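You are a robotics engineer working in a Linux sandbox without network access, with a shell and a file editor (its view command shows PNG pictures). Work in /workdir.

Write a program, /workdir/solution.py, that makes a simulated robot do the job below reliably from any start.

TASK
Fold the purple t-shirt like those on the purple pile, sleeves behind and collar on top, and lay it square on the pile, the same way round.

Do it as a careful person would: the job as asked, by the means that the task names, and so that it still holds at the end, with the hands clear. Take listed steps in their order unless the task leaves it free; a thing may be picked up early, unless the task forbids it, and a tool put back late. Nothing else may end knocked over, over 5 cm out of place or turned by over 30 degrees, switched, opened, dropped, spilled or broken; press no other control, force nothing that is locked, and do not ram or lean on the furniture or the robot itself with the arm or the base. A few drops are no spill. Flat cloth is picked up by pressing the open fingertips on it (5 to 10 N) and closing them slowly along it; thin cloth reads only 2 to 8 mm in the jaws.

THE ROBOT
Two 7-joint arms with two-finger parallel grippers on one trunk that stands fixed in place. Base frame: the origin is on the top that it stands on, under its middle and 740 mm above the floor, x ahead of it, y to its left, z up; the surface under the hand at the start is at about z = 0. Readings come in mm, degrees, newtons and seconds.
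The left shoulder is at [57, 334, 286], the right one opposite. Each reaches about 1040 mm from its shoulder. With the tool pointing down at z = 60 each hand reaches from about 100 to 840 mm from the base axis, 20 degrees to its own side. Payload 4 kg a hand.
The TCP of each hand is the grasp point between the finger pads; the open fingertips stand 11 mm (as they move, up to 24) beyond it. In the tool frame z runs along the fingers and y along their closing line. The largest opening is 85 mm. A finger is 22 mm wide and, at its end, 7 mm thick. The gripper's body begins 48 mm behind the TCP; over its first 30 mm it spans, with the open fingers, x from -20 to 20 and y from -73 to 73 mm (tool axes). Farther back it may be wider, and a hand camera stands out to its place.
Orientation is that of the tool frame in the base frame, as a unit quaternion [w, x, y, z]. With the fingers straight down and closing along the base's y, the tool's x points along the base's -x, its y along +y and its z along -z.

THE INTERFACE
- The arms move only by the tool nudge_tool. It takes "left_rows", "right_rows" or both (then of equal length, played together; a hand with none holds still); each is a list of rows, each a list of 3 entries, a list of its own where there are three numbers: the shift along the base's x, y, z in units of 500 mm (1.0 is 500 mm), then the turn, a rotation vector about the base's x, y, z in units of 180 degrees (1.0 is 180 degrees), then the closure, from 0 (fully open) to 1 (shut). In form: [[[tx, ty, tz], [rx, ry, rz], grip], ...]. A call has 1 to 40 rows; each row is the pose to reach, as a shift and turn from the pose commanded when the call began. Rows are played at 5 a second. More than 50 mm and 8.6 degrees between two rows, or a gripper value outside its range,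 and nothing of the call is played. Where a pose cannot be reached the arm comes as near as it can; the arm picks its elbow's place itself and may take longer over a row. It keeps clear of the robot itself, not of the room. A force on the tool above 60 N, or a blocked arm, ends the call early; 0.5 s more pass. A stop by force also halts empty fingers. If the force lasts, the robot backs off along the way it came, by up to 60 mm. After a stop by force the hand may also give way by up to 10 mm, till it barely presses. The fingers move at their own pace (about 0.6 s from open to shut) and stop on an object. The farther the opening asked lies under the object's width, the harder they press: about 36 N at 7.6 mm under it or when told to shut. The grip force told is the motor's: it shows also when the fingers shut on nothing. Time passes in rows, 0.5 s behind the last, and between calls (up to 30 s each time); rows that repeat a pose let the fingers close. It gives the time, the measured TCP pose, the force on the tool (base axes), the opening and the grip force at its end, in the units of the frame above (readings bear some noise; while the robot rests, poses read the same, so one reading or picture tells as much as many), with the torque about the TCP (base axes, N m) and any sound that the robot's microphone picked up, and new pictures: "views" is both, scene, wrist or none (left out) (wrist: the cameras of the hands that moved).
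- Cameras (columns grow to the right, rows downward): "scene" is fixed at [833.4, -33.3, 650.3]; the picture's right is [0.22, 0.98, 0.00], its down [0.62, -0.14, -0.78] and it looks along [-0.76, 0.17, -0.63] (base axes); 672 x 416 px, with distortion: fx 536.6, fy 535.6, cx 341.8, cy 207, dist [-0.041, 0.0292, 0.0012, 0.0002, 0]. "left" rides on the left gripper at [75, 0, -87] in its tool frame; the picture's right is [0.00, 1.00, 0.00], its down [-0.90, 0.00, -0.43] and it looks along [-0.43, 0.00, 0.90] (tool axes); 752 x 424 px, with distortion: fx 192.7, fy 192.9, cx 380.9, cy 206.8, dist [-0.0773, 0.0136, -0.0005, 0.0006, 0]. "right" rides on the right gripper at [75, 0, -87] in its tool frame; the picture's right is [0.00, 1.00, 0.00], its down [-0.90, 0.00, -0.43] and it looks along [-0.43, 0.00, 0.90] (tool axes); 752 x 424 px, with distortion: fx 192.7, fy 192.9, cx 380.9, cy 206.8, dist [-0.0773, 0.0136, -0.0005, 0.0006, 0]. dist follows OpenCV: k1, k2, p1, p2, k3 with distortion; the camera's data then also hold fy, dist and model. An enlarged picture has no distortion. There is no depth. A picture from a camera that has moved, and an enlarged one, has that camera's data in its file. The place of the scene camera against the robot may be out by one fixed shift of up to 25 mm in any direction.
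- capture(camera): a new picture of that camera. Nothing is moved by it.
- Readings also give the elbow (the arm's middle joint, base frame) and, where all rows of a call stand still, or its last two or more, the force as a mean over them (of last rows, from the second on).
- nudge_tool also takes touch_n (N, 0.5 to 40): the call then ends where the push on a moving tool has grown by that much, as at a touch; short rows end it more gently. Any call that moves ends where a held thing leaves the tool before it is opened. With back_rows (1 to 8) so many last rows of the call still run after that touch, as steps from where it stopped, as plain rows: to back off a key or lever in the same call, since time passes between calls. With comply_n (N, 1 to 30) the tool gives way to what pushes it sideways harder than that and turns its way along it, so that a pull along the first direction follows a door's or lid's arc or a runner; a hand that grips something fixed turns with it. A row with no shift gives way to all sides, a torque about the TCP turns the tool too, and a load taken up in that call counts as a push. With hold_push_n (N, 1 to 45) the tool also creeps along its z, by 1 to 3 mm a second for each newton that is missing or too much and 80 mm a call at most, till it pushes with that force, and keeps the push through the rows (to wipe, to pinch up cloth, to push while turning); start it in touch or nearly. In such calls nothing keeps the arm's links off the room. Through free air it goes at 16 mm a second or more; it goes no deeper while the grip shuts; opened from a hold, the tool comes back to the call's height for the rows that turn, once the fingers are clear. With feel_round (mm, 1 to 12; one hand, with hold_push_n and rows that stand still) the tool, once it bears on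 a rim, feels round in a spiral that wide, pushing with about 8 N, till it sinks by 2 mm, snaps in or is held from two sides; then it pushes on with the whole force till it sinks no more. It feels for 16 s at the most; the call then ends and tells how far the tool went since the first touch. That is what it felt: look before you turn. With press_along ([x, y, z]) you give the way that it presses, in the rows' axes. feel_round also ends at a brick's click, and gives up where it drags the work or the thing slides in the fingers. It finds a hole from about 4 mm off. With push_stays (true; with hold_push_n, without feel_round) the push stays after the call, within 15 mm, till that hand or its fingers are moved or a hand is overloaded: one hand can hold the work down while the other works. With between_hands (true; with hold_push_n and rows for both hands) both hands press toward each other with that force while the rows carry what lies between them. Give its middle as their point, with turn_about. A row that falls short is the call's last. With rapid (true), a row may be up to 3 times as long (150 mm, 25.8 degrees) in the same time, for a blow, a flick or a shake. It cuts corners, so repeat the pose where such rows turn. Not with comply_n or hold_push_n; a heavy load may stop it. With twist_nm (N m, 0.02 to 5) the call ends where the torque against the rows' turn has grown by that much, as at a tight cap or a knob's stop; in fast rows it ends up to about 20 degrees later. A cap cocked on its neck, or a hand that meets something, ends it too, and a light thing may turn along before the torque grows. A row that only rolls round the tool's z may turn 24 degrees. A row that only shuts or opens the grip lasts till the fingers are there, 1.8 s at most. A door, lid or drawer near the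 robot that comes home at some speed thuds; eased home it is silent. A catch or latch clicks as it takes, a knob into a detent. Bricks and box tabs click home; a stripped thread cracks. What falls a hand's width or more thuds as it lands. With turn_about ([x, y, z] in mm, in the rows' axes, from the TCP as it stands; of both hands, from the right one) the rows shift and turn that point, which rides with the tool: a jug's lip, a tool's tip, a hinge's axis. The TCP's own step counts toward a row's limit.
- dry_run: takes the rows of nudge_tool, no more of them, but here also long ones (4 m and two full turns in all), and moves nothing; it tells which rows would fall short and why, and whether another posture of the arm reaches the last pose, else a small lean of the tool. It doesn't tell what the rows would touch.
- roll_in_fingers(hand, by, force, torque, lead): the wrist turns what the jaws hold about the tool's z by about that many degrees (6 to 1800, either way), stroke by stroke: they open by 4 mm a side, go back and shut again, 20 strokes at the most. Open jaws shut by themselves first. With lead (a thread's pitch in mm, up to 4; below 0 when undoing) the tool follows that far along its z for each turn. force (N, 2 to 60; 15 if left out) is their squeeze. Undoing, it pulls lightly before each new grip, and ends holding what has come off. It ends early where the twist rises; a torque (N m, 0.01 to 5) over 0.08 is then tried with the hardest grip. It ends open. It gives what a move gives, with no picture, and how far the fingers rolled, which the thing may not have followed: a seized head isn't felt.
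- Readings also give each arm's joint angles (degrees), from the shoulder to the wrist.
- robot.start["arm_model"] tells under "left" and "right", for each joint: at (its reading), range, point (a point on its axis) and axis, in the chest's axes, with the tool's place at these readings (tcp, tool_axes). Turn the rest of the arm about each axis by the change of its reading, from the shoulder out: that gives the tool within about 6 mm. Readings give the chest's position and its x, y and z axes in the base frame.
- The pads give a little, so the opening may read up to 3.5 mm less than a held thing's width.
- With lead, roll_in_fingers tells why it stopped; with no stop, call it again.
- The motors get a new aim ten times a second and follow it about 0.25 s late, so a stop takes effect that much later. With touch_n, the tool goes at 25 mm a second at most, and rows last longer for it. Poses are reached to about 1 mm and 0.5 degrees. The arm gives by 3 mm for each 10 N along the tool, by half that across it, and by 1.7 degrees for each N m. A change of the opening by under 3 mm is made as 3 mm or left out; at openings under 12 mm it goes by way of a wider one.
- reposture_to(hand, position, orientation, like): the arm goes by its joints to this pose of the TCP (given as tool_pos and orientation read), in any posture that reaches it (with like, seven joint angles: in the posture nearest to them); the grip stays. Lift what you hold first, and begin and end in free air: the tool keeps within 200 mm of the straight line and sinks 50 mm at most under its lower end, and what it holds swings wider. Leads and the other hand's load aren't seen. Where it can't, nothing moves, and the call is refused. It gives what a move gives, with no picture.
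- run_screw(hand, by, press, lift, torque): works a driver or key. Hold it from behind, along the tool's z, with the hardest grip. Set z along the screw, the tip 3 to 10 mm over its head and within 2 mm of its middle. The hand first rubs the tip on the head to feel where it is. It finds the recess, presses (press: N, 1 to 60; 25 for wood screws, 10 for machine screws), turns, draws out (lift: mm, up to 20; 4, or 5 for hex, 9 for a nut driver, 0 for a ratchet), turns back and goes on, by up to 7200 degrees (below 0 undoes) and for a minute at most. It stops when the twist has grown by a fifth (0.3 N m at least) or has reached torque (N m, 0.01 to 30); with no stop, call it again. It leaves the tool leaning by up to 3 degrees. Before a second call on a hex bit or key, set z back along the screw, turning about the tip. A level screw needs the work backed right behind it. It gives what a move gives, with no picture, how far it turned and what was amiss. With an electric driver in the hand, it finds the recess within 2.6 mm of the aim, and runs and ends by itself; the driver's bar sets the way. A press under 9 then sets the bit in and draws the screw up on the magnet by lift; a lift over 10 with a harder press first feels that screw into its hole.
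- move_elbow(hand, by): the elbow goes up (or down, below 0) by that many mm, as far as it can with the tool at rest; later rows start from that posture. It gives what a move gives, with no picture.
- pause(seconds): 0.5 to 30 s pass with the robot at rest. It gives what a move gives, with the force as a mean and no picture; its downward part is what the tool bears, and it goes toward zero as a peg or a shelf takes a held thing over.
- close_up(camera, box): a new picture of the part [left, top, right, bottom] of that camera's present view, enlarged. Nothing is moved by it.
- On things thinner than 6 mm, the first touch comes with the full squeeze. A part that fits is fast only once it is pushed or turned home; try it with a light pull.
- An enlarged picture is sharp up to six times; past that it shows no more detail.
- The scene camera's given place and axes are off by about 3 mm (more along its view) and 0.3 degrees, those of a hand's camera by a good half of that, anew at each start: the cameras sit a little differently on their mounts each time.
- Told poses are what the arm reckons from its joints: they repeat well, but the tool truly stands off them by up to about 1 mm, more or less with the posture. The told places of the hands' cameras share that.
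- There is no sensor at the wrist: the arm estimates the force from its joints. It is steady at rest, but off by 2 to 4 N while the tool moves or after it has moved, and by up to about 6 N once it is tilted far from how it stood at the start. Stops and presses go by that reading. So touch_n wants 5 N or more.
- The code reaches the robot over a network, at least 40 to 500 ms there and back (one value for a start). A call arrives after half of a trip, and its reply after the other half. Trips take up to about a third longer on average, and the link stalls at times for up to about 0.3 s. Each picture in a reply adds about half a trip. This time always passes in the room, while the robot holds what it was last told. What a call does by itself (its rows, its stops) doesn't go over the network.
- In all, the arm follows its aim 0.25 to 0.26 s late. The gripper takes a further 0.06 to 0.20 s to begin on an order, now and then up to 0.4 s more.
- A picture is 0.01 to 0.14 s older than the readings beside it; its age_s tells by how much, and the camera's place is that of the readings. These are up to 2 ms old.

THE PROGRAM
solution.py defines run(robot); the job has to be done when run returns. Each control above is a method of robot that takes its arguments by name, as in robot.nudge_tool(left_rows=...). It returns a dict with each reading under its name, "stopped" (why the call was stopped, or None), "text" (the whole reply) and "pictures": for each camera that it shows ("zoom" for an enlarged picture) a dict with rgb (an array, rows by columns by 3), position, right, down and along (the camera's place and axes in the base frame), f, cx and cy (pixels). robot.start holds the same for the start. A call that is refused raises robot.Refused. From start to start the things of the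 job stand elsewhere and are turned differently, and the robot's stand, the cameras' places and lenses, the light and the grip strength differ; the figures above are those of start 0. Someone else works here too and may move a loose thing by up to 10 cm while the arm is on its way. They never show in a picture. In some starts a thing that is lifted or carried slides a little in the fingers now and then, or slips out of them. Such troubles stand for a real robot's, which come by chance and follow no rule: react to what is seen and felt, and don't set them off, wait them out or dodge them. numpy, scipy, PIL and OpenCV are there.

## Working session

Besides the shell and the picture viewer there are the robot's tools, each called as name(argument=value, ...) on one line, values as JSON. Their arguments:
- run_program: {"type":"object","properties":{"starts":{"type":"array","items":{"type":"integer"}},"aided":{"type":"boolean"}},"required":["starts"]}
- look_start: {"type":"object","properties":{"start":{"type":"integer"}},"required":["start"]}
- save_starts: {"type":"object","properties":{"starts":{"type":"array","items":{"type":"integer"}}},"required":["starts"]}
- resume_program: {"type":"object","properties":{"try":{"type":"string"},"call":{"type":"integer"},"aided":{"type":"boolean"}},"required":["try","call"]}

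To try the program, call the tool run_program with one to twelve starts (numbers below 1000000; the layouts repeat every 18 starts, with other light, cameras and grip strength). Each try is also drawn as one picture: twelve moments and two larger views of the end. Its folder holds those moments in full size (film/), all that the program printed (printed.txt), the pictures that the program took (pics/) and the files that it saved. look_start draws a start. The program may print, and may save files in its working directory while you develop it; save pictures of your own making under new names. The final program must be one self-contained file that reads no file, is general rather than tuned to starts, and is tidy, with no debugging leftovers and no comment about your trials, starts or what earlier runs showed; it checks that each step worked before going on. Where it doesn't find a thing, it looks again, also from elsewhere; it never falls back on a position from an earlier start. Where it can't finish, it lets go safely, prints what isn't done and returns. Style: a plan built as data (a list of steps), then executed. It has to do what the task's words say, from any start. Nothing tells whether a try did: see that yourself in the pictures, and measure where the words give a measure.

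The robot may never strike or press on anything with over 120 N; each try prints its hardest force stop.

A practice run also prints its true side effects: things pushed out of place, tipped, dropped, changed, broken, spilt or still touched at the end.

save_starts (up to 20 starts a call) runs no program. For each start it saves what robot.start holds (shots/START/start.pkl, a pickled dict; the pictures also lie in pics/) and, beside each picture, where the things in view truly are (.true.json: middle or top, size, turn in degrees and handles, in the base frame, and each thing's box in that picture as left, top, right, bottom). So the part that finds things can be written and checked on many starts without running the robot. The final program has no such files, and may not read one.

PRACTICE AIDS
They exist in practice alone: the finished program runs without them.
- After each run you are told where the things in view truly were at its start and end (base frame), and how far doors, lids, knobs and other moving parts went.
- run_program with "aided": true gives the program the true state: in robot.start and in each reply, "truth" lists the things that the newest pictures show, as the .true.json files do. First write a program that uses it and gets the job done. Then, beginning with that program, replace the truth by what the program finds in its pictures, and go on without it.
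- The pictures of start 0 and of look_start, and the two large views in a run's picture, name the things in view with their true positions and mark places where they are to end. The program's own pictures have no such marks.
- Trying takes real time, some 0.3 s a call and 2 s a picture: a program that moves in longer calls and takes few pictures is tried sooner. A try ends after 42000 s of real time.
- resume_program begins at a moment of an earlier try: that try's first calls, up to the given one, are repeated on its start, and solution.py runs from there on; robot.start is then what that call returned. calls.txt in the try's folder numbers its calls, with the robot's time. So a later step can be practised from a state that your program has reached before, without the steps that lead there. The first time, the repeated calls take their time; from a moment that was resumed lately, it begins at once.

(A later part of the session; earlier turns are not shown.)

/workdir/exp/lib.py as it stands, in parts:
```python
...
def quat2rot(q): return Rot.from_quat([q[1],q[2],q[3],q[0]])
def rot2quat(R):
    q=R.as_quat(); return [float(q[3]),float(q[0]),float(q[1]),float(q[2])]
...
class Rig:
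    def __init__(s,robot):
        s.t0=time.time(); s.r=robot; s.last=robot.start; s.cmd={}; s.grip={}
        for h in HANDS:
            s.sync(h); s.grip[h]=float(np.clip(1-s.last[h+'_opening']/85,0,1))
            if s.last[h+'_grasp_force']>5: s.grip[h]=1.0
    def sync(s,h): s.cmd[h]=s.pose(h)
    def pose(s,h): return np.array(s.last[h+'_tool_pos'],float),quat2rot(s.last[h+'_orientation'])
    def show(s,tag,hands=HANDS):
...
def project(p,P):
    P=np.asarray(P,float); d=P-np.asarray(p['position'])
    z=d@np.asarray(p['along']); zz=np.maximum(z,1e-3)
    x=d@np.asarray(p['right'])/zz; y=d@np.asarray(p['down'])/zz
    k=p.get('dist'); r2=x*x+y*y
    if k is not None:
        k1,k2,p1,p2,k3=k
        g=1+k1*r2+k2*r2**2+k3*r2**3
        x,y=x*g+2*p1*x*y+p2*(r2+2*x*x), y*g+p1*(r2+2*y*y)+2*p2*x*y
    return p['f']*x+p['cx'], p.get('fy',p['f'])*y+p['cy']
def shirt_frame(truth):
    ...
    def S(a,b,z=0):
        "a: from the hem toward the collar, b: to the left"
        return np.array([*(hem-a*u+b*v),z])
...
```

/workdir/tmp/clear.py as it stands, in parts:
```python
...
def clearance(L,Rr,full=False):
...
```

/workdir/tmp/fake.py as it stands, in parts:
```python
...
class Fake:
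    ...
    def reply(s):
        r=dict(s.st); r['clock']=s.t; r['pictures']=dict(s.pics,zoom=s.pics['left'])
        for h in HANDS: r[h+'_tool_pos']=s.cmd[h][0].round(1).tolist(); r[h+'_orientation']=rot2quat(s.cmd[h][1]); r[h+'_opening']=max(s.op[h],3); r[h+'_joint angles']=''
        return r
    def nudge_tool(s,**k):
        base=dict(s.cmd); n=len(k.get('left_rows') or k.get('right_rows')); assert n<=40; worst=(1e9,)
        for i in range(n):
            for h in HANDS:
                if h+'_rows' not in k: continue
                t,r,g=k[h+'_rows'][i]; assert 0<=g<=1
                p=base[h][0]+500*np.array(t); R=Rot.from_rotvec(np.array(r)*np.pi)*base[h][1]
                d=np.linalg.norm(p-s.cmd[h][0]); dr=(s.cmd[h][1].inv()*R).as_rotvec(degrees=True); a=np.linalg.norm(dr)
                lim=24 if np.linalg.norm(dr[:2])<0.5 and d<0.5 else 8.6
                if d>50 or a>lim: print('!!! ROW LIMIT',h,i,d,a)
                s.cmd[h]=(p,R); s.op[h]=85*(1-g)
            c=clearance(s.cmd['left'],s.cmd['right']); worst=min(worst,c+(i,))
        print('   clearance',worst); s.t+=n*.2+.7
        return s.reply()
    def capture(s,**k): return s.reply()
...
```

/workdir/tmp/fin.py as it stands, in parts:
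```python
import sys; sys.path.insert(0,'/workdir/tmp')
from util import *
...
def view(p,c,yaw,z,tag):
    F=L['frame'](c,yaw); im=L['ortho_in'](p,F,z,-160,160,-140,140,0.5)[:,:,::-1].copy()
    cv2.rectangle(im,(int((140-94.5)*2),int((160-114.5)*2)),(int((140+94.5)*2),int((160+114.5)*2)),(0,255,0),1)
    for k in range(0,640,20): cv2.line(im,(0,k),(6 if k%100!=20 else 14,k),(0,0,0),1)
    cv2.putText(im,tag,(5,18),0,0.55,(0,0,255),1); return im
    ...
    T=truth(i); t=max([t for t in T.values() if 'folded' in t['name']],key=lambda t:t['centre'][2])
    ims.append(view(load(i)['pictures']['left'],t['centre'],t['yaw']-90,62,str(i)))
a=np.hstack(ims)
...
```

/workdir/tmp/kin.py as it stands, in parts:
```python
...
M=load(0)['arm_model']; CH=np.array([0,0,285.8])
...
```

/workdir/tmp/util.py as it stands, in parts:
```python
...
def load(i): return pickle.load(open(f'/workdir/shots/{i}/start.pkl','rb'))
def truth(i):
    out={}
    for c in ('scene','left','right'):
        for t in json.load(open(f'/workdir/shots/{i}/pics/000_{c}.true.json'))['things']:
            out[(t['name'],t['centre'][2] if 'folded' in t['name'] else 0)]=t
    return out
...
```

```bash
mkdir -p /workdir/dev; cd /workdir; cat > dev/main.py <<'E'
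"""Fold the t-shirt like those on the pile and lay it square on the pile.

The shirt lies on its front with the collar toward the robot. Both sides are
folded onto its back and the hem is brought up to the collar. The packet is then
turned round under one hand, lifted by its fold and laid on the pile, which turns
it over. All places come from the hand cameras. Lengths are mm, angles degrees.
"""
from dataclasses import dataclass, replace
from typing import Callable, Optional

import cv2
import numpy as np
from scipy.spatial.transform import Rotation

HANDS = ("left", "right")
SIDE = {"left": 1, "right": -1}
UP = np.array([0.0, 0.0, 1.0])

# The robot.
SHOULDER = {hand: np.array([60.0, 330.0 * SIDE[hand], 286.0]) for hand in HANDS}
FINGERTIP = 24.0  # beyond the TCP
WRIST = 333.5  # behind the fingertips
REACH = (258.0, 718.0)  # from the shoulder to the wrist
OPEN = 85.0
HOLDING = 0.8  # shut jaws read more than this when there is cloth in them

# Half of the shirt's pattern, as (along from the collar, out from the middle).
NECK = [(16, 0), (14, 25), (8, 42), (0, 54), (9, 63)]
SLEEVE = [(43, 142), (113, 262), (203, 207), (190, 168)]
SHIRT_LENGTH = 455.0

# Where both arms work well.
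COLLAR_X = 305.0  # of the collar during the half fold
PACKET_SPOT = np.array([462.0, 10.0, 0.0])  # of the packet's middle before it is lifted


class Amiss(Exception):
    """A step did not go as it should."""


def direction(heading):
    return np.array([np.cos(np.radians(heading)), np.sin(np.radians(heading)), 0.0])


def wrapped(angle):
    return (angle + 180.0) % 360.0 - 180.0


# ----------------------------------------------------------------- shapes


@dataclass(frozen=True)
class Outline:
    """A shirt seen from above, flat or folded.

    Its coordinates are a, from the collar along the heading, and b, to the left of
    that. left and right tell how far from the collar's middle the side folds lie.
    """

    x: float = 0.0
    y: float = 0.0
    heading: float = 0.0
    length: float = SHIRT_LENGTH
    left: Optional[float] = None
    right: Optional[float] = None
    height: float = 2.0

    @property
    def along(self):
        return direction(self.heading)

    @property
    def across(self):
        return direction(self.heading + 90)

    @property
    def width(self):
        return self.left + self.right

    @property
    def centre_line(self):
        return 0.0 if None in (self.left, self.right) else (self.left - self.right) / 2

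    @property
    def middle(self):
        return self.at(self.length / 2, self.centre_line)

    def at(self, a, b=0.0, z=0.0):
        return (np.array([self.x, self.y, z]) + np.multiply.outer(a, self.along)
                + np.multiply.outer(b, self.across))

    def placed(self, middle, heading):
        turned = replace(self, heading=heading)
        shift = middle - turned.middle
        return replace(turned, x=self.x + shift[0], y=self.y + shift[1])

    def corners(self):
        def half(fold):
            if fold is None:
                return NECK + SLEEVE + [(self.length, SLEEVE[-1][1])]
            shoulder = np.interp(fold, (NECK[-1][1], SLEEVE[0][1]), (NECK[-1][0], SLEEVE[0][0]))
            return NECK + [(shoulder, fold), (self.length, fold)]

        return np.array(half(self.left) + [(a, -b) for a, b in half(self.right)[:0:-1]], float)

    def rim(self):
        """Points all round the outline and their outward normals, both as (a, b)."""
        points, normals = [], []
        corners = self.corners()
        for start, end in zip(corners, np.roll(corners, -1, axis=0)):
            span = np.linalg.norm(end - start)
            count = max(1, round(span / 10))
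            points += [start + (end - start) * (k + 0.5) / count for k in range(count)]
            normals += [np.array([start[1] - end[1], end[0] - start[0]]) / span] * count
        return np.array(points), np.array(normals)


# ----------------------------------------------------------------- seeing


def tool_rotation(reply, hand):
    return Rotation.from_quat(np.roll(reply[hand + "_orientation"], -1))


def robot_balls(reply):
    """The robot's body as balls (x, y, z, radius), to know what it hides."""
    rods = [(np.zeros(3), 700 * UP, 45), (np.array([45.0, 0, 75]), np.array([50.0, 0, 75]), 35)]
    for hand in HANDS:
        tcp, rotation = np.array(reply[hand + "_tool_pos"]), tool_rotation(reply, hand)
        elbow, half = np.array(reply[hand + "_elbow"]), reply[hand + "_opening"] / 2

        def tool(*point):
            return tcp + rotation.apply(point)

        wrist = tool(0, 0, FINGERTIP - WRIST)
        rods += [(SHOULDER[hand] * (1, 1, 0), SHOULDER[hand], 55), (SHOULDER[hand], elbow, 60),
                 (elbow, wrist, 58), (wrist, tool(0, 0, -130), 50),
                 (tool(0, 0, -100), tool(0, 0, -62), 42), (tool(75, 0, -97), tool(75, 0, -96), 36)]
        for s in (1, -1):
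            rods += [(tool(0, s * (half + 4), 15), tool(0, s * (half + 6), -15), 15),
                     (tool(0, s * (half + 10), -22), tool(0, s * 55, -55), 23)]
    return np.array([[*point, radius] for start, end, radius in rods
                     for point in np.linspace(start, end, 2 + int(2 * np.linalg.norm(end - start) / radius))])


class View:
    """One picture of a hand's camera, which tells purple cloth from the rest."""

    def __init__(self, picture, balls):
        self.picture = picture
        self.eye = np.array(picture["position"], float)
        rgb = cv2.GaussianBlur(picture["rgb"].astype(np.float32), (0, 0), 0.9)
        self.light = rgb.sum(-1)
        self.purple = (rgb[..., 2] - rgb[..., 1]) / (self.light + 30)
        offsets = balls[:, :3] - self.eye
        limits = (offsets ** 2).sum(1) - balls[:, 3] ** 2
        self.balls, self.limits = offsets[limits > 0], np.sqrt(limits[limits > 0])

    def sample(self, layer, points):
        """The layer's values at a grid of points; nan where they are not well in view."""
        picture = self.picture
        rays = points - self.eye
        rays /= np.linalg.norm(rays, axis=-1, keepdims=True)
        depth = np.maximum(rays @ picture["along"], 1e-3)
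        x, y = rays @ picture["right"] / depth, rays @ picture["down"] / depth
        k1, k2, p1, p2, k3 = picture["dist"]
        r2 = x * x + y * y
        radial = 1 + r2 * (k1 + r2 * (k2 + r2 * k3))
        column = picture["cx"] + picture["f"] * (x * radial + 2 * p1 * x * y + p2 * (r2 + 2 * x * x))
        row = picture["cy"] + picture["fy"] * (y * radial + p1 * (r2 + 2 * y * y) + 2 * p2 * x * y)
        values = cv2.remap(layer, column.astype(np.float32), row.astype(np.float32), cv2.INTER_LINEAR,
                           borderMode=cv2.BORDER_CONSTANT, borderValue=float("nan"))
        hidden = (rays @ self.balls.T > self.limits).any(-1)
        return np.where(hidden | (depth < 0.4) | (rays[..., 2] > -0.55), np.nan, values)

    def cloth(self, points):
        """From 1 on cloth to -1 beside it; nan where that can't be told."""
        layer = np.where(self.light > 100, np.clip((self.purple - 0.012) / 0.02, -1, 1), np.nan)
        return self.sample(layer.astype(np.float32), points)


def cloth(views, points):
    """A point is cloth unless one of the views shows that it is not."""
    return np.fmin.reduce([view.cloth(points) for view in views])


def edge_offsets(views, outline, points, normals, reach):
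    """How far the cloth's edge lies beyond each (a, b) point along its normal; nan if unseen."""
    steps = np.arange(-reach, reach + 1.0)
    lines = points[:, None] + normals[:, None] * steps[:, None]
    seen = cloth(views, outline.at(lines[..., 0], lines[..., 1], outline.height))
    last = np.nancumsum(seen, axis=1).argmax(1)
    around = np.clip(last[:, None] + np.arange(-3, 5), 0, len(steps) - 1)
    clear = np.isfinite(np.take_along_axis(seen, around, 1)).all(1)
    return np.where(clear, steps[last] + 0.5, np.nan)


def search(views, outline, radius, turn, without=None):
    """The outline at its best place within radius and turn of where it is, or None."""
    cell = 6.0
    half = int((np.linalg.norm(outline.corners() - (outline.length / 2, 0), axis=1).max() + 36) / cell)
    steps = cell * np.arange(-half - int(radius / cell), half + int(radius / cell) + 1)
    corner = outline.middle[:2] + steps[0]
    grid = outline.middle + np.stack(np.broadcast_arrays(steps, steps[:, None], outline.height), -1)
    seen = np.nan_to_num(cloth(views, grid)).astype(np.float32)

    def drawn(shape, origin, size):
        polygon = (shape.at(*shape.corners().T)[:, :2] - origin) / cell
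        return cv2.fillPoly(np.zeros((size, size), np.float32), [polygon.round().astype(np.int32)], 1)

    if without is not None:
        seen *= 1 - drawn(without, corner, len(steps))
    best, found = 0.4, None
    for heading in outline.heading + np.arange(-turn, turn + 1, 5):
        inside = drawn(outline.placed(np.zeros(3), heading), -half * cell, 2 * half + 1)
        ring = cv2.dilate(inside, cv2.getStructuringElement(cv2.MORPH_ELLIPSE, (9, 9))) - inside
        scores = cv2.matchTemplate(seen, (inside / inside.sum() - ring / ring.sum()) / 2, cv2.TM_CCORR)
        _, score, _, place = cv2.minMaxLoc(scores)
        if score > best:
            best, found = score, outline.placed(np.append(corner + cell * (np.array(place) + half), 0), heading)
    return found


def fit(views, outline, free=(), upto=np.inf):
    """Fit the outline's place, and the measures named in free, to the edges with a < upto."""
    for reach in (30, 22, 14, 14):
        points, normals = outline.rim()
        offsets = edge_offsets(views, outline, points, normals, reach)
        (a, b), (out_a, out_b) = points.T, normals.T
        effects = {"length": out_a > 0.999, "left": out_b > 0.999, "right": out_b < -0.999}
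        slopes = np.column_stack([out_a, out_b, (out_b * a - out_a * b) / 200] + [effects[name] for name in free])
        used = (np.abs(offsets) < reach - 1) & (a < upto)
        slopes, offsets, change = slopes[used], offsets[used], np.zeros(3 + len(free))
        for scale in (30, 10, 5, 3, 3):
            weighted = slopes.T / (1 + ((offsets - slopes @ change) / scale) ** 2)
            change = np.linalg.solve(weighted @ slopes + 0.3 * np.eye(len(change)), weighted @ offsets)
        x, y, _ = outline.at(change[0], change[1])
        outline = replace(outline, x=x, y=y, heading=outline.heading + np.degrees(change[2] / 200),
                          **{name: getattr(outline, name) + d for name, d in zip(free, change[3:])})
    return outline


def agreement(views, outline):
    """The share of the outline that is in view, and the share of that which fits the cloth."""
    offsets = edge_offsets(views, outline, *outline.rim(), 25)
    seen = np.isfinite(offsets)
    return seen.mean(), (np.abs(offsets[seen]) < 10).sum() / max(seen.sum(), 1)


def top_height(views, outline):
    """The height at which two views of the outline's top look most alike."""
    a, b = np.meshgrid(np.arange(-75.0, 76, 2) + outline.length / 2, np.arange(-60.0, 61, 2))

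    def likeness(z):
        first, second = (view.sample(view.light, outline.at(a, b, z)) for view in views)
        both = np.isfinite(first + second)
        return np.corrcoef(first[both], second[both])[0, 1] if both.mean() > 0.5 else -1.0

    score, height = max((likeness(z), z) for z in np.arange(5.0, 200))
    return height if score > 0.6 else None


# ----------------------------------------------------------------- moving


def aim(hand, tip, yaw, opening, point=(0, 0, 0), tilt_cost=4.0):
    """A hand's pose as (fingertips x, y, z, yaw, tilt, lean, opening).

    Tilt swings the fingers along their closing line and lean across it. point is the
    level direction that they should swing to, as long as the angle. The pose departs
    from that as far as the arm's reach needs. The yaw is counted through whole turns.
    """
    ahead, closing = direction(yaw), direction(yaw + 90)
    more_tilt, more_lean = np.meshgrid(np.arange(-75.0, 76), np.arange(-45.0, 46))
    tilt, lean = np.dot(point, closing) + more_tilt, np.dot(point, ahead) + more_lean
    t, l = np.radians(tilt)[..., None], np.radians(lean)[..., None]
    fingers = np.sin(l) * ahead + np.cos(l) * (np.sin(t) * closing - np.cos(t) * UP)
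    span = np.linalg.norm(tip - WRIST * fingers - SHOULDER[hand], axis=-1)
    cost = (tilt_cost * more_tilt ** 2 + more_lean ** 2 + 10 * np.maximum(np.abs(lean) - 38, 0) ** 2
            + 1e4 * np.abs(span - np.clip(span, *REACH)))
    best = np.unravel_index(cost.argmin(), cost.shape)
    return np.array([*tip, yaw, tilt[best], lean[best], opening])


def tool_pose(pose):
    rotation = Rotation.from_euler("ZXY", (pose[3], pose[4], 180 - pose[5]), degrees=True)
    return pose[:3] - rotation.apply((0, 0, FINGERTIP)), rotation


def changed(pose, shift=(0, 0, 0), opening=None):
    return np.array([*(pose[:3] + shift), *pose[3:6], pose[6] if opening is None else opening])


@dataclass(frozen=True)
class Pinch:
    """A hold on the cloth's edge: one finger stands inside of it, the other outside."""

    edge: np.ndarray  # (a, b)
    outward: np.ndarray  # (a, b)
    inside: float
    outside: float
    roll: float  # the hand's yaw against the shirt's heading
    tilt: float  # inward, so that the outer finger reaches the table
    lean: float = 0.0  # toward +b

    @property
    def held(self):
        return self.edge - self.inside * self.outward


class Arms:
    """Plays poses on the robot and keeps track of what was commanded."""

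    def __init__(self, robot):
        self.robot = robot
        self.reply = robot.start
        self.pose = {hand: self.measured(hand, 0.0, self.opening(hand)) for hand in HANDS}

    def opening(self, hand):
        return self.reply[hand + "_opening"]

    def measured(self, hand, near_yaw, opening):
        rotation = tool_rotation(self.reply, hand)
        yaw, tilt, pitch = rotation.as_euler("ZXY", degrees=True)
        tip = self.reply[hand + "_tool_pos"] + rotation.apply((0, 0, FINGERTIP))
        return np.array([*tip, near_yaw + wrapped(yaw - near_yaw), tilt, wrapped(180 - pitch), opening])

    def move(self, ways, **options):
        """Take each hand through its list of poses, in as few rows as are allowed."""
        rows, last = [], np.array([self.pose[hand] for hand in ways])
        for goal in np.stack(list(ways.values()), axis=1):
            step = goal - last
            count = max(np.linalg.norm(step[:, :3], axis=1).max() / 45, np.abs(step[:, 3:6]).sum(1).max() / 8.3)
            rows += list(np.linspace(last, goal, int(count) + 2)[1:])
            last = goal
        for first in range(0, len(rows), 40):
            self.play(dict(zip(ways, np.stack(rows[first:first + 40], axis=1))), options)

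    def play(self, ways, options):
        rows = {}
        for hand, way in ways.items():
            origin, rotation = tool_pose(self.pose[hand])
            rows[hand + "_rows"] = [
                [((tcp - origin) / 500).tolist(), ((turned * rotation.inv()).as_rotvec() / np.pi).tolist(),
                 float(np.clip(1 - pose[6] / OPEN, 0, 1))]
                for pose in way for tcp, turned in [tool_pose(pose)]]
        self.reply = self.robot.nudge_tool(**rows, **options)
        stopped, missed = self.reply["stopped"], 0.0
        for hand, way in ways.items():
            poses = np.vstack([self.pose[hand], way])
            now = self.measured(hand, 0.0, way[-1][6])
            apart = np.linalg.norm(poses[:, :3] - now[:3], axis=1) + np.abs(wrapped(poses[:, 3] - now[3]))
            reached = poses[apart.argmin()] if stopped else way[-1]
            now = self.measured(hand, reached[3], reached[6])
            error = np.linalg.norm(now[:3] - way[-1][:3])
            self.pose[hand] = now if stopped or options or error > 2.5 else way[-1]
            missed = max(missed, 0.0 if options else error)
        if stopped:
            raise Amiss(f"a move was stopped ({stopped})")
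        if missed > 25:
            raise Amiss("a hand fell short of its aim")

    def travel(self, goals):
        """Go to the goals through free air, each hand turning on its own side."""
        ways = {}
        for hand, goal in goals.items():
            now, side = self.pose[hand], SIDE[hand]

            def aside(pose):
                place = (np.clip(pose[0], 300, 500), side * max(side * pose[1], 180), max(pose[2], 190))
                return aim(hand, np.array(place), pose[3], goal[6])

            ways[hand] = [changed(now, UP * max(70 - now[2], 0)), aside(now), aside(goal),
                          changed(goal, UP * max(95 - goal[2], 0)), goal]
        self.move(ways)

    def views(self, hands=HANDS, hiding=()):
        balls = np.vstack([robot_balls(self.reply), *hiding])
        return [View(self.robot.capture(camera=hand)["pictures"][hand], balls) for hand in hands]

    def look(self, spots, height, yaw=0.0):
        """Views from above the spots, one for each hand named."""
        self.travel({hand: aim(hand, spot * (1, 1, 0) + 50 * direction(yaw) + height * UP, yaw, OPEN)
                     for hand, spot in spots.items()})
        return self.views(spots)

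    def carry(self, ways):
        """Move with cloth in the jaws, and see that it stays there."""
        self.move(ways)
        for hand in ways:
            if self.opening(hand) < HOLDING:
                raise Amiss(f"the cloth slipped from the {hand} hand")

    def let_go(self):
        """Open the jaws where they are, and rise clear if they are low."""
        self.move({hand: [changed(pose, opening=max(pose[6], 36))] * 3 for hand, pose in self.pose.items()})
        self.move({hand: [changed(pose, UP * max(70 - pose[2], 0))] for hand, pose in self.pose.items()})


# ----------------------------------------------------------------- the job


class Job:
    def __init__(self, robot):
        self.arms = Arms(robot)
        self.shirt = None
        self.pile = None
        self.views = []

    # Finding things.

    def locate(self, outline, looks, radius, turn, free=(), without=None):
        """Find the outline in the views of one look after the other, till one shows it well."""
        for look in looks:
            self.views = look()
            found = search(self.views, outline, radius, turn, without)
            if found is not None:
                found = fit(self.views, found, free)
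                seen, fitting = agreement(self.views, found)
                if seen > 0.5 and fitting > 0.55:
                    return found
        raise Amiss("the cloth is not to be seen in the shape expected")

    def looks_with_both(self, middle):
        def look(shift):
            x = np.clip(middle[0] + shift - 35, 220, 450)
            return lambda: self.arms.look({hand: np.array([x, SIDE[hand] * 170.0, 0]) for hand in HANDS}, 425)

        return [look(shift) for shift in (0, 90, -90)]

    def looks_with_left(self, middle, height, yaw=0.0):
        def look(shift, rise):
            return lambda: self.arms.look({"left": middle + shift}, height + rise, yaw)

        return [look((0, 0, 0), 0), look((-70, 0, 0), 80), look((70, 0, 0), 80)]

    def look_at_shirt(self, *free):
        self.shirt = self.locate(self.shirt, self.looks_with_both(self.shirt.middle), 130, 20, free)

    def look_at_packet(self, yaw, *free):
        self.shirt = self.locate(self.shirt, self.looks_with_left(self.shirt.middle, 310, yaw), 130, 30, free)

    def look_at_pile(self, yaw, *free):
        looks = self.looks_with_left(self.pile.middle, 340, yaw)
        self.pile = self.locate(self.pile, looks, 130, 30, free, without=self.shirt)

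    def find_shirt(self):
        ahead = np.array([330.0, 0, 0])
        self.shirt = self.locate(Outline().placed(ahead, 0), self.looks_with_both(ahead), 260, 60, ["length"])

    def find_pile(self):
        guess = Outline(length=SHIRT_LENGTH / 2, left=90, right=90, height=40).placed(self.shirt.middle, 0)
        for look in [lambda: self.views] + self.looks_with_left(self.shirt.middle + (0, 400, 0), 340):
            self.pile = search(look(), guess, 680, 85, without=self.shirt)
            if self.pile is not None:
                return
        raise Amiss("no pile is to be seen")

    def measure_pile(self):
        aside = self.arms.look({"left": self.pile.middle - (0, 150, 0)}, 340)
        above = self.arms.look({"left": self.pile.middle}, 340)
        height = top_height(aside + above, self.pile)
        if height is None:
            raise Amiss("the pile's height can't be told")
        pile = search(above, replace(self.pile, height=height), 130, 85, without=self.shirt)
        if pile is None:
            raise Amiss("the pile is gone")
        self.pile = fit(above, pile, ("length", "left", "right"))
        if agreement(above, self.pile)[1] < 0.7:
            raise Amiss("the pile's outline is unclear")

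    # Taking hold.

    def pinch(self, pinches, push, thickness):
        """Press the open fingertips on the cloth's edge and close them along it."""
        arms, shirt = self.arms, self.shirt

        def outward(pinch):
            return pinch.outward[0] * shirt.along + pinch.outward[1] * shirt.across

        def over(hand, pinch, z):
            place = shirt.at(*(pinch.edge + (pinch.outside - pinch.inside) / 2 * pinch.outward), z)
            pose = aim(hand, place, wrapped(shirt.heading + 90) % 180 - 90 + pinch.roll, pinch.inside + pinch.outside,
                       pinch.lean * shirt.across - pinch.tilt * outward(pinch), tilt_cost=200)
            return changed(pose, 11 * abs(np.sin(np.radians(pose[5]))) * UP)

        arms.travel({hand: over(hand, pinch, thickness + 42) for hand, pinch in pinches.items()})
        views = dict(zip(pinches, arms.views(pinches)))
        now = fit(list(views.values()), shirt)
        if agreement(list(views.values()), now)[1] < 0.5 or any(
                np.linalg.norm(now.at(*pinch.edge) - shirt.at(*pinch.edge)) > 12 for pinch in pinches.values()):
            raise Amiss("the shirt has moved")
        pinches = {hand: self.on_edge([views[hand]], pinch, 14) for hand, pinch in pinches.items()}
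        arms.move({hand: [over(hand, pinch, thickness)] for hand, pinch in pinches.items()})
        ways = {}
        for hand, pinch in pinches.items():
            pose = arms.pose[hand]
            ways[hand] = [changed(pose, -outward(pinch) * (pose[6] / 2 - 2) * shut, pose[6] * (1 - shut))
                          for shut in (0, 0, 0, 0.25, 0.5, 0.75, 1, 1)]
        arms.move(ways, hold_push_n=push)
        for hand in pinches:
            if arms.opening(hand) < HOLDING:
                raise Amiss(f"the {hand} hand caught no cloth")
        return pinches

    def on_edge(self, views, pinch, reach):
        """The pinch, moved onto the edge as the views show it."""
        points = pinch.edge + np.outer((-7, 0, 7), pinch.outward[::-1])
        offsets = edge_offsets(views, self.shirt, points, np.tile(pinch.outward, (3, 1)), reach)
        offsets = offsets[np.abs(offsets) < reach - 1]
        return replace(pinch, edge=pinch.edge + offsets.mean() * pinch.outward) if offsets.size else pinch

    # Folding.

    def fold_side(self, name):
        """The hand of that side takes the sleeve, the other the hem's corner."""
        arms, shirt, side = self.arms, self.shirt, SIDE[name]
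        other, half_width = HANDS[name == "left"], self.pile.width / 2 + 5
        outward, inward = np.array([0.0, side]), -side * shirt.across
        pinches = self.pinch({name: Pinch(np.array([155.0, side * 236]), outward, 22, 10, 0, 4),
                              other: Pinch(np.array([shirt.length - 22, side * 167]), outward, 28, 4, 0, 4)}, 8, 3)
        line = side * (half_width + 3)
        low = {name: 12 if shirt.left is None and shirt.right is None else 18, other: 12}
        arcs = {}
        for hand, pinch in pinches.items():
            (a, b), pose = pinch.held, arms.pose[hand]
            arcs[hand] = [changed(pose, shirt.at(a, line + (b - line) * np.cos(t), 4 + 0.75 * abs(b - line) * np.sin(t)
                                                 + (low[hand] - 4) * t / np.pi) - pose[:3])
                          for t in np.linspace(0, np.pi, 15)[1:]]
        arms.carry({hand: arc[:8] for hand, arc in arcs.items()})
        arms.carry({hand: arc[8:] for hand, arc in arcs.items()})
        # The trailing finger strokes the pinched edge flat.
        arms.move({hand: [changed(arc[-1], inward * on + UP * up, opening) for on, up, opening in
                          ((4, 0, 16), (12, 0, 28), (16, 0, 28), (32, 0, 28), (50, 2, 28), (56, 25, 28), (56, 68, 28))]
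                   for hand, arc in arcs.items()})
        self.shirt = replace(shirt, height=4, **{name: half_width})

    def check_side(self, name):
        self.look_at_shirt(*[side for side in HANDS if getattr(self.shirt, side) is not None])

    def fold_in_half(self):
        """Take the hem, draw the shirt clear of the trunk and lay the hem at the collar."""
        arms, shirt = self.arms, self.shirt
        pinches = self.pinch({hand: Pinch(np.array([shirt.length, shirt.centre_line + SIDE[hand] * 70]),
                                          np.array([1.0, 0]), 28, 6, SIDE[hand] * 270, 6) for hand in HANDS}, 8, 4)

        def ways(shirt, points, opening=0.0):
            return {hand: [aim(hand, shirt.at(a, shirt.centre_line + SIDE[hand] * 70, z),
                               shirt.heading + pinch.roll, opening, swing * shirt.along)
                           for a, z, swing in points] for hand, pinch in pinches.items()}

        start = np.mean([pinch.held[0] for pinch in pinches.values()])
        end = max(2 * self.pile.length - shirt.length + 55, 34)
        radius = (start - 16 - end) / 2
        arc = [(end + radius * (1 + np.cos(t)), 12 + 0.8 * radius * np.sin(t) + 12 * t / np.pi, -4 + 26 * t / np.pi)
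               for t in np.linspace(0.3, np.pi, 17)]
        draw = max((COLLAR_X - shirt.x) / shirt.along[0], 70)
        arms.carry(ways(shirt, [(start + 4, 15, -6), (start + 15, 26, -6), (start + draw - 30, 30, 0),
                                (start + draw - 24, 30, 0)]))
        shirt = shirt.placed(shirt.middle + draw * shirt.along, shirt.heading)
        arms.carry(ways(shirt, arc[:9]))
        shirt = fit(arms.views(), shirt, upto=130)
        arms.carry(ways(shirt, arc[9:]))
        arms.move(ways(shirt, [(end, 27, 22)], 16))
        arms.move(ways(shirt, [(end - 4, 29, 22), (end - 20, 29, 16), (end - 38, 29, 10), (end - 40, 72, 10)], 28))
        self.shirt = replace(shirt, length=self.pile.length, height=10)
        arms.travel({"left": aim("left", np.array([420.0, 180, 240]), 0, OPEN),
                     "right": aim("right", np.array([430.0, -300, 200]), -90, OPEN)})

    def check_packet(self):
        self.look_at_packet(0, "length", "left", "right")

    def turn_round(self):
        """Press the open left hand on the packet and turn it till the fold faces the robot."""
        arms, packet = self.arms, self.shirt
        turn = (180 - packet.heading + 5) % 360
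        arms.travel({"left": aim("left", packet.middle + 6 * UP, packet.heading, OPEN)})
        arms.move({"left": [arms.pose["left"]] * 5}, hold_push_n=8)
        for _ in range(2):
            pose = arms.pose["left"]
            arms.move({"left": [pose + np.array([*(PACKET_SPOT - packet.middle) / 2, turn / 2, 0, 0, 0])]},
                      hold_push_n=8)
        arms.move({"left": [changed(arms.pose["left"], 80 * UP)]})
        self.shirt = packet.placed(PACKET_SPOT, 180)

    def check_turn(self):
        self.look_at_packet(180)

    def lay_on_pile(self):
        """Lift the packet by its fold, and draw it onto the pile from the collar's end."""
        arms, packet = self.arms, self.shirt
        pinches = self.pinch({hand: Pinch(np.array([packet.length, packet.centre_line - SIDE[hand] * 76]),
                                          np.array([1.0, 0]), 37, 5, roll, 10, -lean)
                              for hand, roll, lean in (("left", 270, 0), ("right", -90, 14))}, 9, 8)
        hanging = packet.length - 32

        def ways(points, opening=0.0):
            """Poses from the place between the hands, their heading and the fingers' swing along it."""
            return {hand: [aim(hand, place + SIDE[hand] * 76 * direction(heading + 90), heading + pinch.roll, opening,
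                               swing * direction(heading) - pinch.lean * direction(heading + 90))
                           for place, heading, swing in points] for hand, pinch in pinches.items()}

        def on_pile(points):
            return [(pile.at(a, pile.centre_line, pile.height + z), pile.heading, swing) for a, z, swing in points]

        heading, held = wrapped(packet.heading + 180), np.mean([pinch.held[0] for pinch in pinches.values()])
        lift = [(packet.at(held - hanging / 2 * (1 - np.cos(t)), packet.centre_line, 10 + (hanging + 60) * np.sin(t)),
                 heading, 10 * np.cos(t)) for t in np.linspace(0, np.pi / 2, 12)[1:]]
        arms.carry(ways(lift))
        pile = self.pile
        start, goal = lift[-1][0], pile.at(-20, pile.centre_line, pile.height + hanging + 33)
        swing = []
        for t in np.linspace(0, 1, 19)[1:]:
            s = t * t * (3 - 2 * t)
            place = start + (goal - start) * (s, s, min(1, 3 * t)) + (60 * np.sin(np.pi * s), 0, 0)
            swing.append((place, heading + (pile.heading - heading) * s, 0))
        arms.carry(ways(swing))
        end = packet.length - 15
        lay = [(-20, hanging + 13, 0), (-20, hanging - 7, 0), (5, hanging - 10, -4), (30, hanging - 14, -9),
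               (58, hanging - 26, -14)]
        lay += [(58 + (end - 58) * (t + 0.15 * np.sin(np.pi * t)), 24 + (hanging - 50) * (1 - t), -14 - 21 * t)
                for t in np.linspace(0, 1, 9)[1:]]
        arms.carry(ways(on_pile(lay)))
        arms.move(ways(on_pile([(end, 26, -35)]), 20))
        arms.move(ways(on_pile([(end + 4, 28, -35), (end + 20, 30, -35), (end + 40, 38, -35), (end + 45, 80, -35)]), 36))
        self.shirt = replace(packet, left=packet.right, right=packet.left, length=packet.length + 10,
                             height=pile.height + 18).placed(pile.middle, pile.heading)
        arms.travel({"right": aim("right", np.array([450.0, -180, 250]), -90, OPEN)})

    def check_laid(self):
        looks = self.looks_with_left(self.pile.middle, 360, 270)
        self.shirt = self.locate(self.shirt, looks, 60, 20, ("length", "left", "right"))


@dataclass(frozen=True)
class Step:
    name: str
    action: Callable
    check: Optional[Callable] = None
    arguments: tuple = ()


PLAN = [
    Step("find the shirt", Job.find_shirt),
    Step("find the pile", Job.find_pile),
    Step("measure the pile", Job.measure_pile),
    Step("fold the left side in", Job.fold_side, Job.check_side, ("left",)),
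    Step("fold the right side in", Job.fold_side, Job.check_side, ("right",)),
    Step("fold the hem to the collar", Job.fold_in_half, Job.check_packet),
    Step("turn the packet round", Job.turn_round, Job.check_turn),
    Step("lay it on the pile", Job.lay_on_pile, Job.check_laid),
]


def run(robot):
    job = Job(robot)
    for number, step in enumerate(PLAN):
        try:
            step.action(job, *step.arguments)
            if step.check:
                step.check(job, *step.arguments)
        except (Amiss, robot.Refused) as trouble:
            job.arms.let_go()
            print(f"{trouble}. Not done:", "; ".join(step.name for step in PLAN[number:]))
            return
E
python3 -c "import runpy; runpy.run_path('dev/main.py')"
```

```text
(no output)
```

```bash
cd /workdir; sed -i 's/np.array(\[430.0, -300, 200\])/np.array([430.0, -340, 220])/' dev/main.py; cat > tmp/chk2.py <<'E'
"""Offline: row limits, reach and clearance of dev/main.py on all layouts, with faked seeing."""
import sys; sys.path.insert(0,'/workdir/tmp'); sys.path.insert(0,'/workdir/dev')
from clear import *
import util, lay
import main as M
class Refused(Exception): pass
class Fake:
    Refused=Refused
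    def __init__(s,start):
        s.start=load(start); s.cmd={h:(np.array(s.start[h+'_tool_pos']),quat2rot(s.start[h+'_orientation'])) for h in HANDS}; s.t=0; s.op={h:85 for h in HANDS}; s.worst=(1e9,); s.n=0; s.lean=0
    def reply(s):
        r=dict(s.start); r['clock']=s.t
        for h in HANDS: r[h+'_tool_pos']=s.cmd[h][0].round(1).tolist(); r[h+'_orientation']=rot2quat(s.cmd[h][1]); r[h+'_opening']=max(s.op[h],7)
        return r
    def nudge_tool(s,**k):
        base=dict(s.cmd); n=len(k.get('left_rows') or k.get('right_rows')); assert n<=40; s.n+=1
        for i in range(n):
            for h in HANDS:
                if h+'_rows' not in k: continue
                t,r,g=k[h+'_rows'][i]; assert 0<=g<=1
                p=base[h][0]+500*np.array(t); R=Rot.from_rotvec(np.array(r)*np.pi)*base[h][1]
                d=np.linalg.norm(p-s.cmd[h][0]); a=np.degrees((s.cmd[h][1].inv()*R).magnitude())
                if d>50 or a>8.6: print('!!! ROW LIMIT',h,i,d,a)
                s.cmd[h]=(p,R); s.op[h]=85*(1-g)
            if i%2==0 or i==n-1:
                c=clearance(s.cmd['left'],s.cmd['right']); s.worst=min(s.worst,(c[0],s.n,i,s.cmd['left'][0].round().tolist(),s.cmd['right'][0].round().tolist()))
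        s.t+=n*.2+.7
        return s.reply()
    def capture(s,**k): return s.reply()
M.fit=lambda v,o,*a,**k:o; M.search=lambda v,o,*a,**k:o; M.agreement=lambda *a:(1,1); M.top_height=lambda *a:54.
M.Job.on_edge=lambda s,v,p,r:p; M.Arms.views=lambda s,hands=HANDS,hiding=():[None]*len(hands)
for i in map(int,sys.argv[1:]):
    f=Fake(i); job=M.Job(f); S,yaw=shirt_frame(list(truth(i).values())); c,py=lay.pile(i); out=[]
    job.find_shirt(); job.shirt=M.Outline(*S(455,0)[:2],yaw); job.pile=M.Outline(length=220,left=90,right=90,height=54).placed(np.array([c[0],c[1],0]),py)
    for st in M.PLAN[2:]:
        f.worst=(1e9,)
        st.action(job,*st.arguments)
        if st.check: st.check(job,*st.arguments)
        out.append(f.worst[0] if f.worst[0]>5 else f.worst)
    print(i,f.n,round(f.t),out,flush=True)
E
(python3 tmp/chk2.py 0 1 2 3 4 5 6 7 8 > tmp/o1 2>&1 &  python3 tmp/chk2.py 9 10 11 12 13 14 15 16 17 > tmp/o2 2>&1; wait); cat tmp/o1 tmp/o2
```

```text
0 45 123 [241, 59, 106, 49, 208, 44]
1 45 123 [244, 80, 79, 50, 167, 44]
2 44 123 [244, 87, 80, 49, 208, 44]
3 44 124 [244, 67, 57, 49, 197, 44]
4 45 125 [202, 79, 101, 49, 202, 36]
5 44 123 [214, 80, 84, 49, 195, 13]
6 44 123 [196, 77, 72, 49, 198, 32]
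7 44 123 [244, 85, 65, 50, 208, 44]
8 45 125 [244, 12, 108, 49, 208, (-999, 43, 4, [474.0, 651.0, 154.0], [513.0, 486.0, 150.0])]
9 44 124 [244, 86, 15, 49, 197, (-999, 42, 3, [531.0, 567.0, 154.0], [569.0, 402.0, 151.0])]
10 44 123 [244, 47, 66, 49, 208, 44]
11 45 124 [244, 77, 81, 38, 208, (-999, 43, 3, [482.0, 641.0, 154.0], [542.0, 484.0, 149.0])]
12 44 122 [183, 80, 82, 50, 186, 40]
13 45 124 [223, 19, 81, 49, 195, 44]
14 44 126 [180, 97, (-27, 15, 2, [468.0, -170.0, 53.0], [239.0, -24.0, 89.0]), 49, 121, 42]
15 45 123 [244, 61, 80, 49, 208, 44]
16 45 124 [244, 56, 97, 49, 208, 44]
17 45 125 [225, 75, 67, 38, 145, 44]
```

```bash
cd /workdir; python3 - <<'E'
s=open('dev/main.py').read()
old=s[s.index("    span = np.linalg.norm(tip - WRIST"):s.index("    best = np.unravel_index")]
new='''    arm = tip - WRIST * fingers - SHOULDER[hand]
    span = np.linalg.norm(arm, axis=-1)
    forearm = np.clip((FOREARM ** 2 + span ** 2 - UPPER_ARM ** 2) / (2 * FOREARM * span), -1, 1)
    bend = np.degrees(np.arccos((arm * fingers).sum(-1) / span) - np.arccos(forearm))
    cost = (tilt_cost * more_tilt ** 2 + more_lean ** 2 + 10 * np.maximum(np.abs(lean) - 38, 0) ** 2
            + 1e4 * (np.abs(span - np.clip(span, *REACH)) + np.maximum(bend - WRIST_BEND, 0)))
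'''
s=s.replace(old,new)
s=s.replace("REACH = (258.0, 718.0)  # from the shoulder to the wrist\n","UPPER_ARM, FOREARM = 421.0, 314.0\nREACH = (258.0, 718.0)  # from the shoulder to the wrist\nWRIST_BEND = 106.0\n")
open('dev/main.py','w').write(s)
E
cat > dev/air.py <<'E'


# ---- dev: real seeing of the flat shirt and pile, then all motions in the air
import pickle, time
def run(robot):
    G=globals(); t0=time.time(); dump=[]
    views0=Arms.views
    def views(s,hands=HANDS,hiding=()):
        v=views0(s,hands,hiding); dump.append(([x.picture for x in v],{k:x for k,x in s.reply.items() if k!='pictures'})); pickle.dump(dump,open('views.pkl','wb')); return v
    Arms.views=views
    play0=Arms.play
    def play(s,ways,options):
        ways={h:np.array(w) for h,w in ways.items()}
        for w in ways.values():
            w[:,2]=np.maximum(w[:,2],40)
            if stage[0]==7: w[:,2]=np.where(w[:,1]>200,np.maximum(w[:,2],100),w[:,2])
        c=s.reply['clock']
        try: play0(s,ways,{})
        except Amiss as e: print('   AMISS',e)
        n=len(next(iter(ways.values())))
        err={h:round(float(np.linalg.norm(s.measured(h,0,0)[:3]-w[-1][:3])),1) for h,w in ways.items()}
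        ang={h:round(float(np.degrees((tool_rotation(s.reply,h)*tool_pose(w[-1])[1].inv()).magnitude())),1) for h,w in ways.items()}
        late=s.reply['clock']-c-0.2*n
        if max(err.values())>3 or max(ang.values())>2 or late>2.2:
            print('   ',stage[0],'rows',n,'late',round(late,1),err,ang,{h:w[-1].round().tolist() for h,w in ways.items()},{h:s.reply[h+'_joint angles'] for h in ways})
        if any(w[-1][6]==0 for w in ways.values()): shut.append([s.opening(h) for h in ways])
    Arms.play=play; stage=[0]; shut=[]
    G['HOLDING']=-5
    job=Job(robot)
    for k,step in enumerate(PLAN):
        stage[0]=k
        if k==4: 
            G['fit']=lambda v,o,*a,**k:o; G['agreement']=lambda *a:(1,1); Job.on_edge=lambda s,v,p,r:p; G['search']=lambda v,o,*a,**k:o
            Arms.views=lambda s,hands=HANDS,hiding=():[None]*len(hands)
        try:
            step.action(job,*step.arguments)
            if step.check and k>3: step.check(job,*step.arguments)
            elif k==3: job.arms.travel({h:aim(h,np.array([350.,SIDE[h]*170,425]),0,OPEN) for h in HANDS})
        except (Amiss,robot.Refused) as e:
            print('FAILED',step.name,e); break
        if k==0: print('shirt',np.round([job.shirt.x,job.shirt.y,job.shirt.heading,job.shirt.length],1),agreement(job.views,job.shirt))
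        if k==2: print('pile',job.pile.middle.round(1),np.round([job.pile.heading,job.pile.length,job.pile.left,job.pile.right,job.pile.height],1))
    print('shut',np.max(shut) if shut else None,np.min(shut) if shut else None,'clock',job.arms.reply['clock'],'real',round(time.time()-t0),time.strftime('%H:%M:%S',time.gmtime(t0)))
E
cat dev/main.py dev/air.py > solution.py; python3 tmp/chk2.py 8 11
```

```text
8 45 125 [244, 12, 108, 49, 208, 44]
11 45 124 [244, 77, 81, 38, 208, 44]
```

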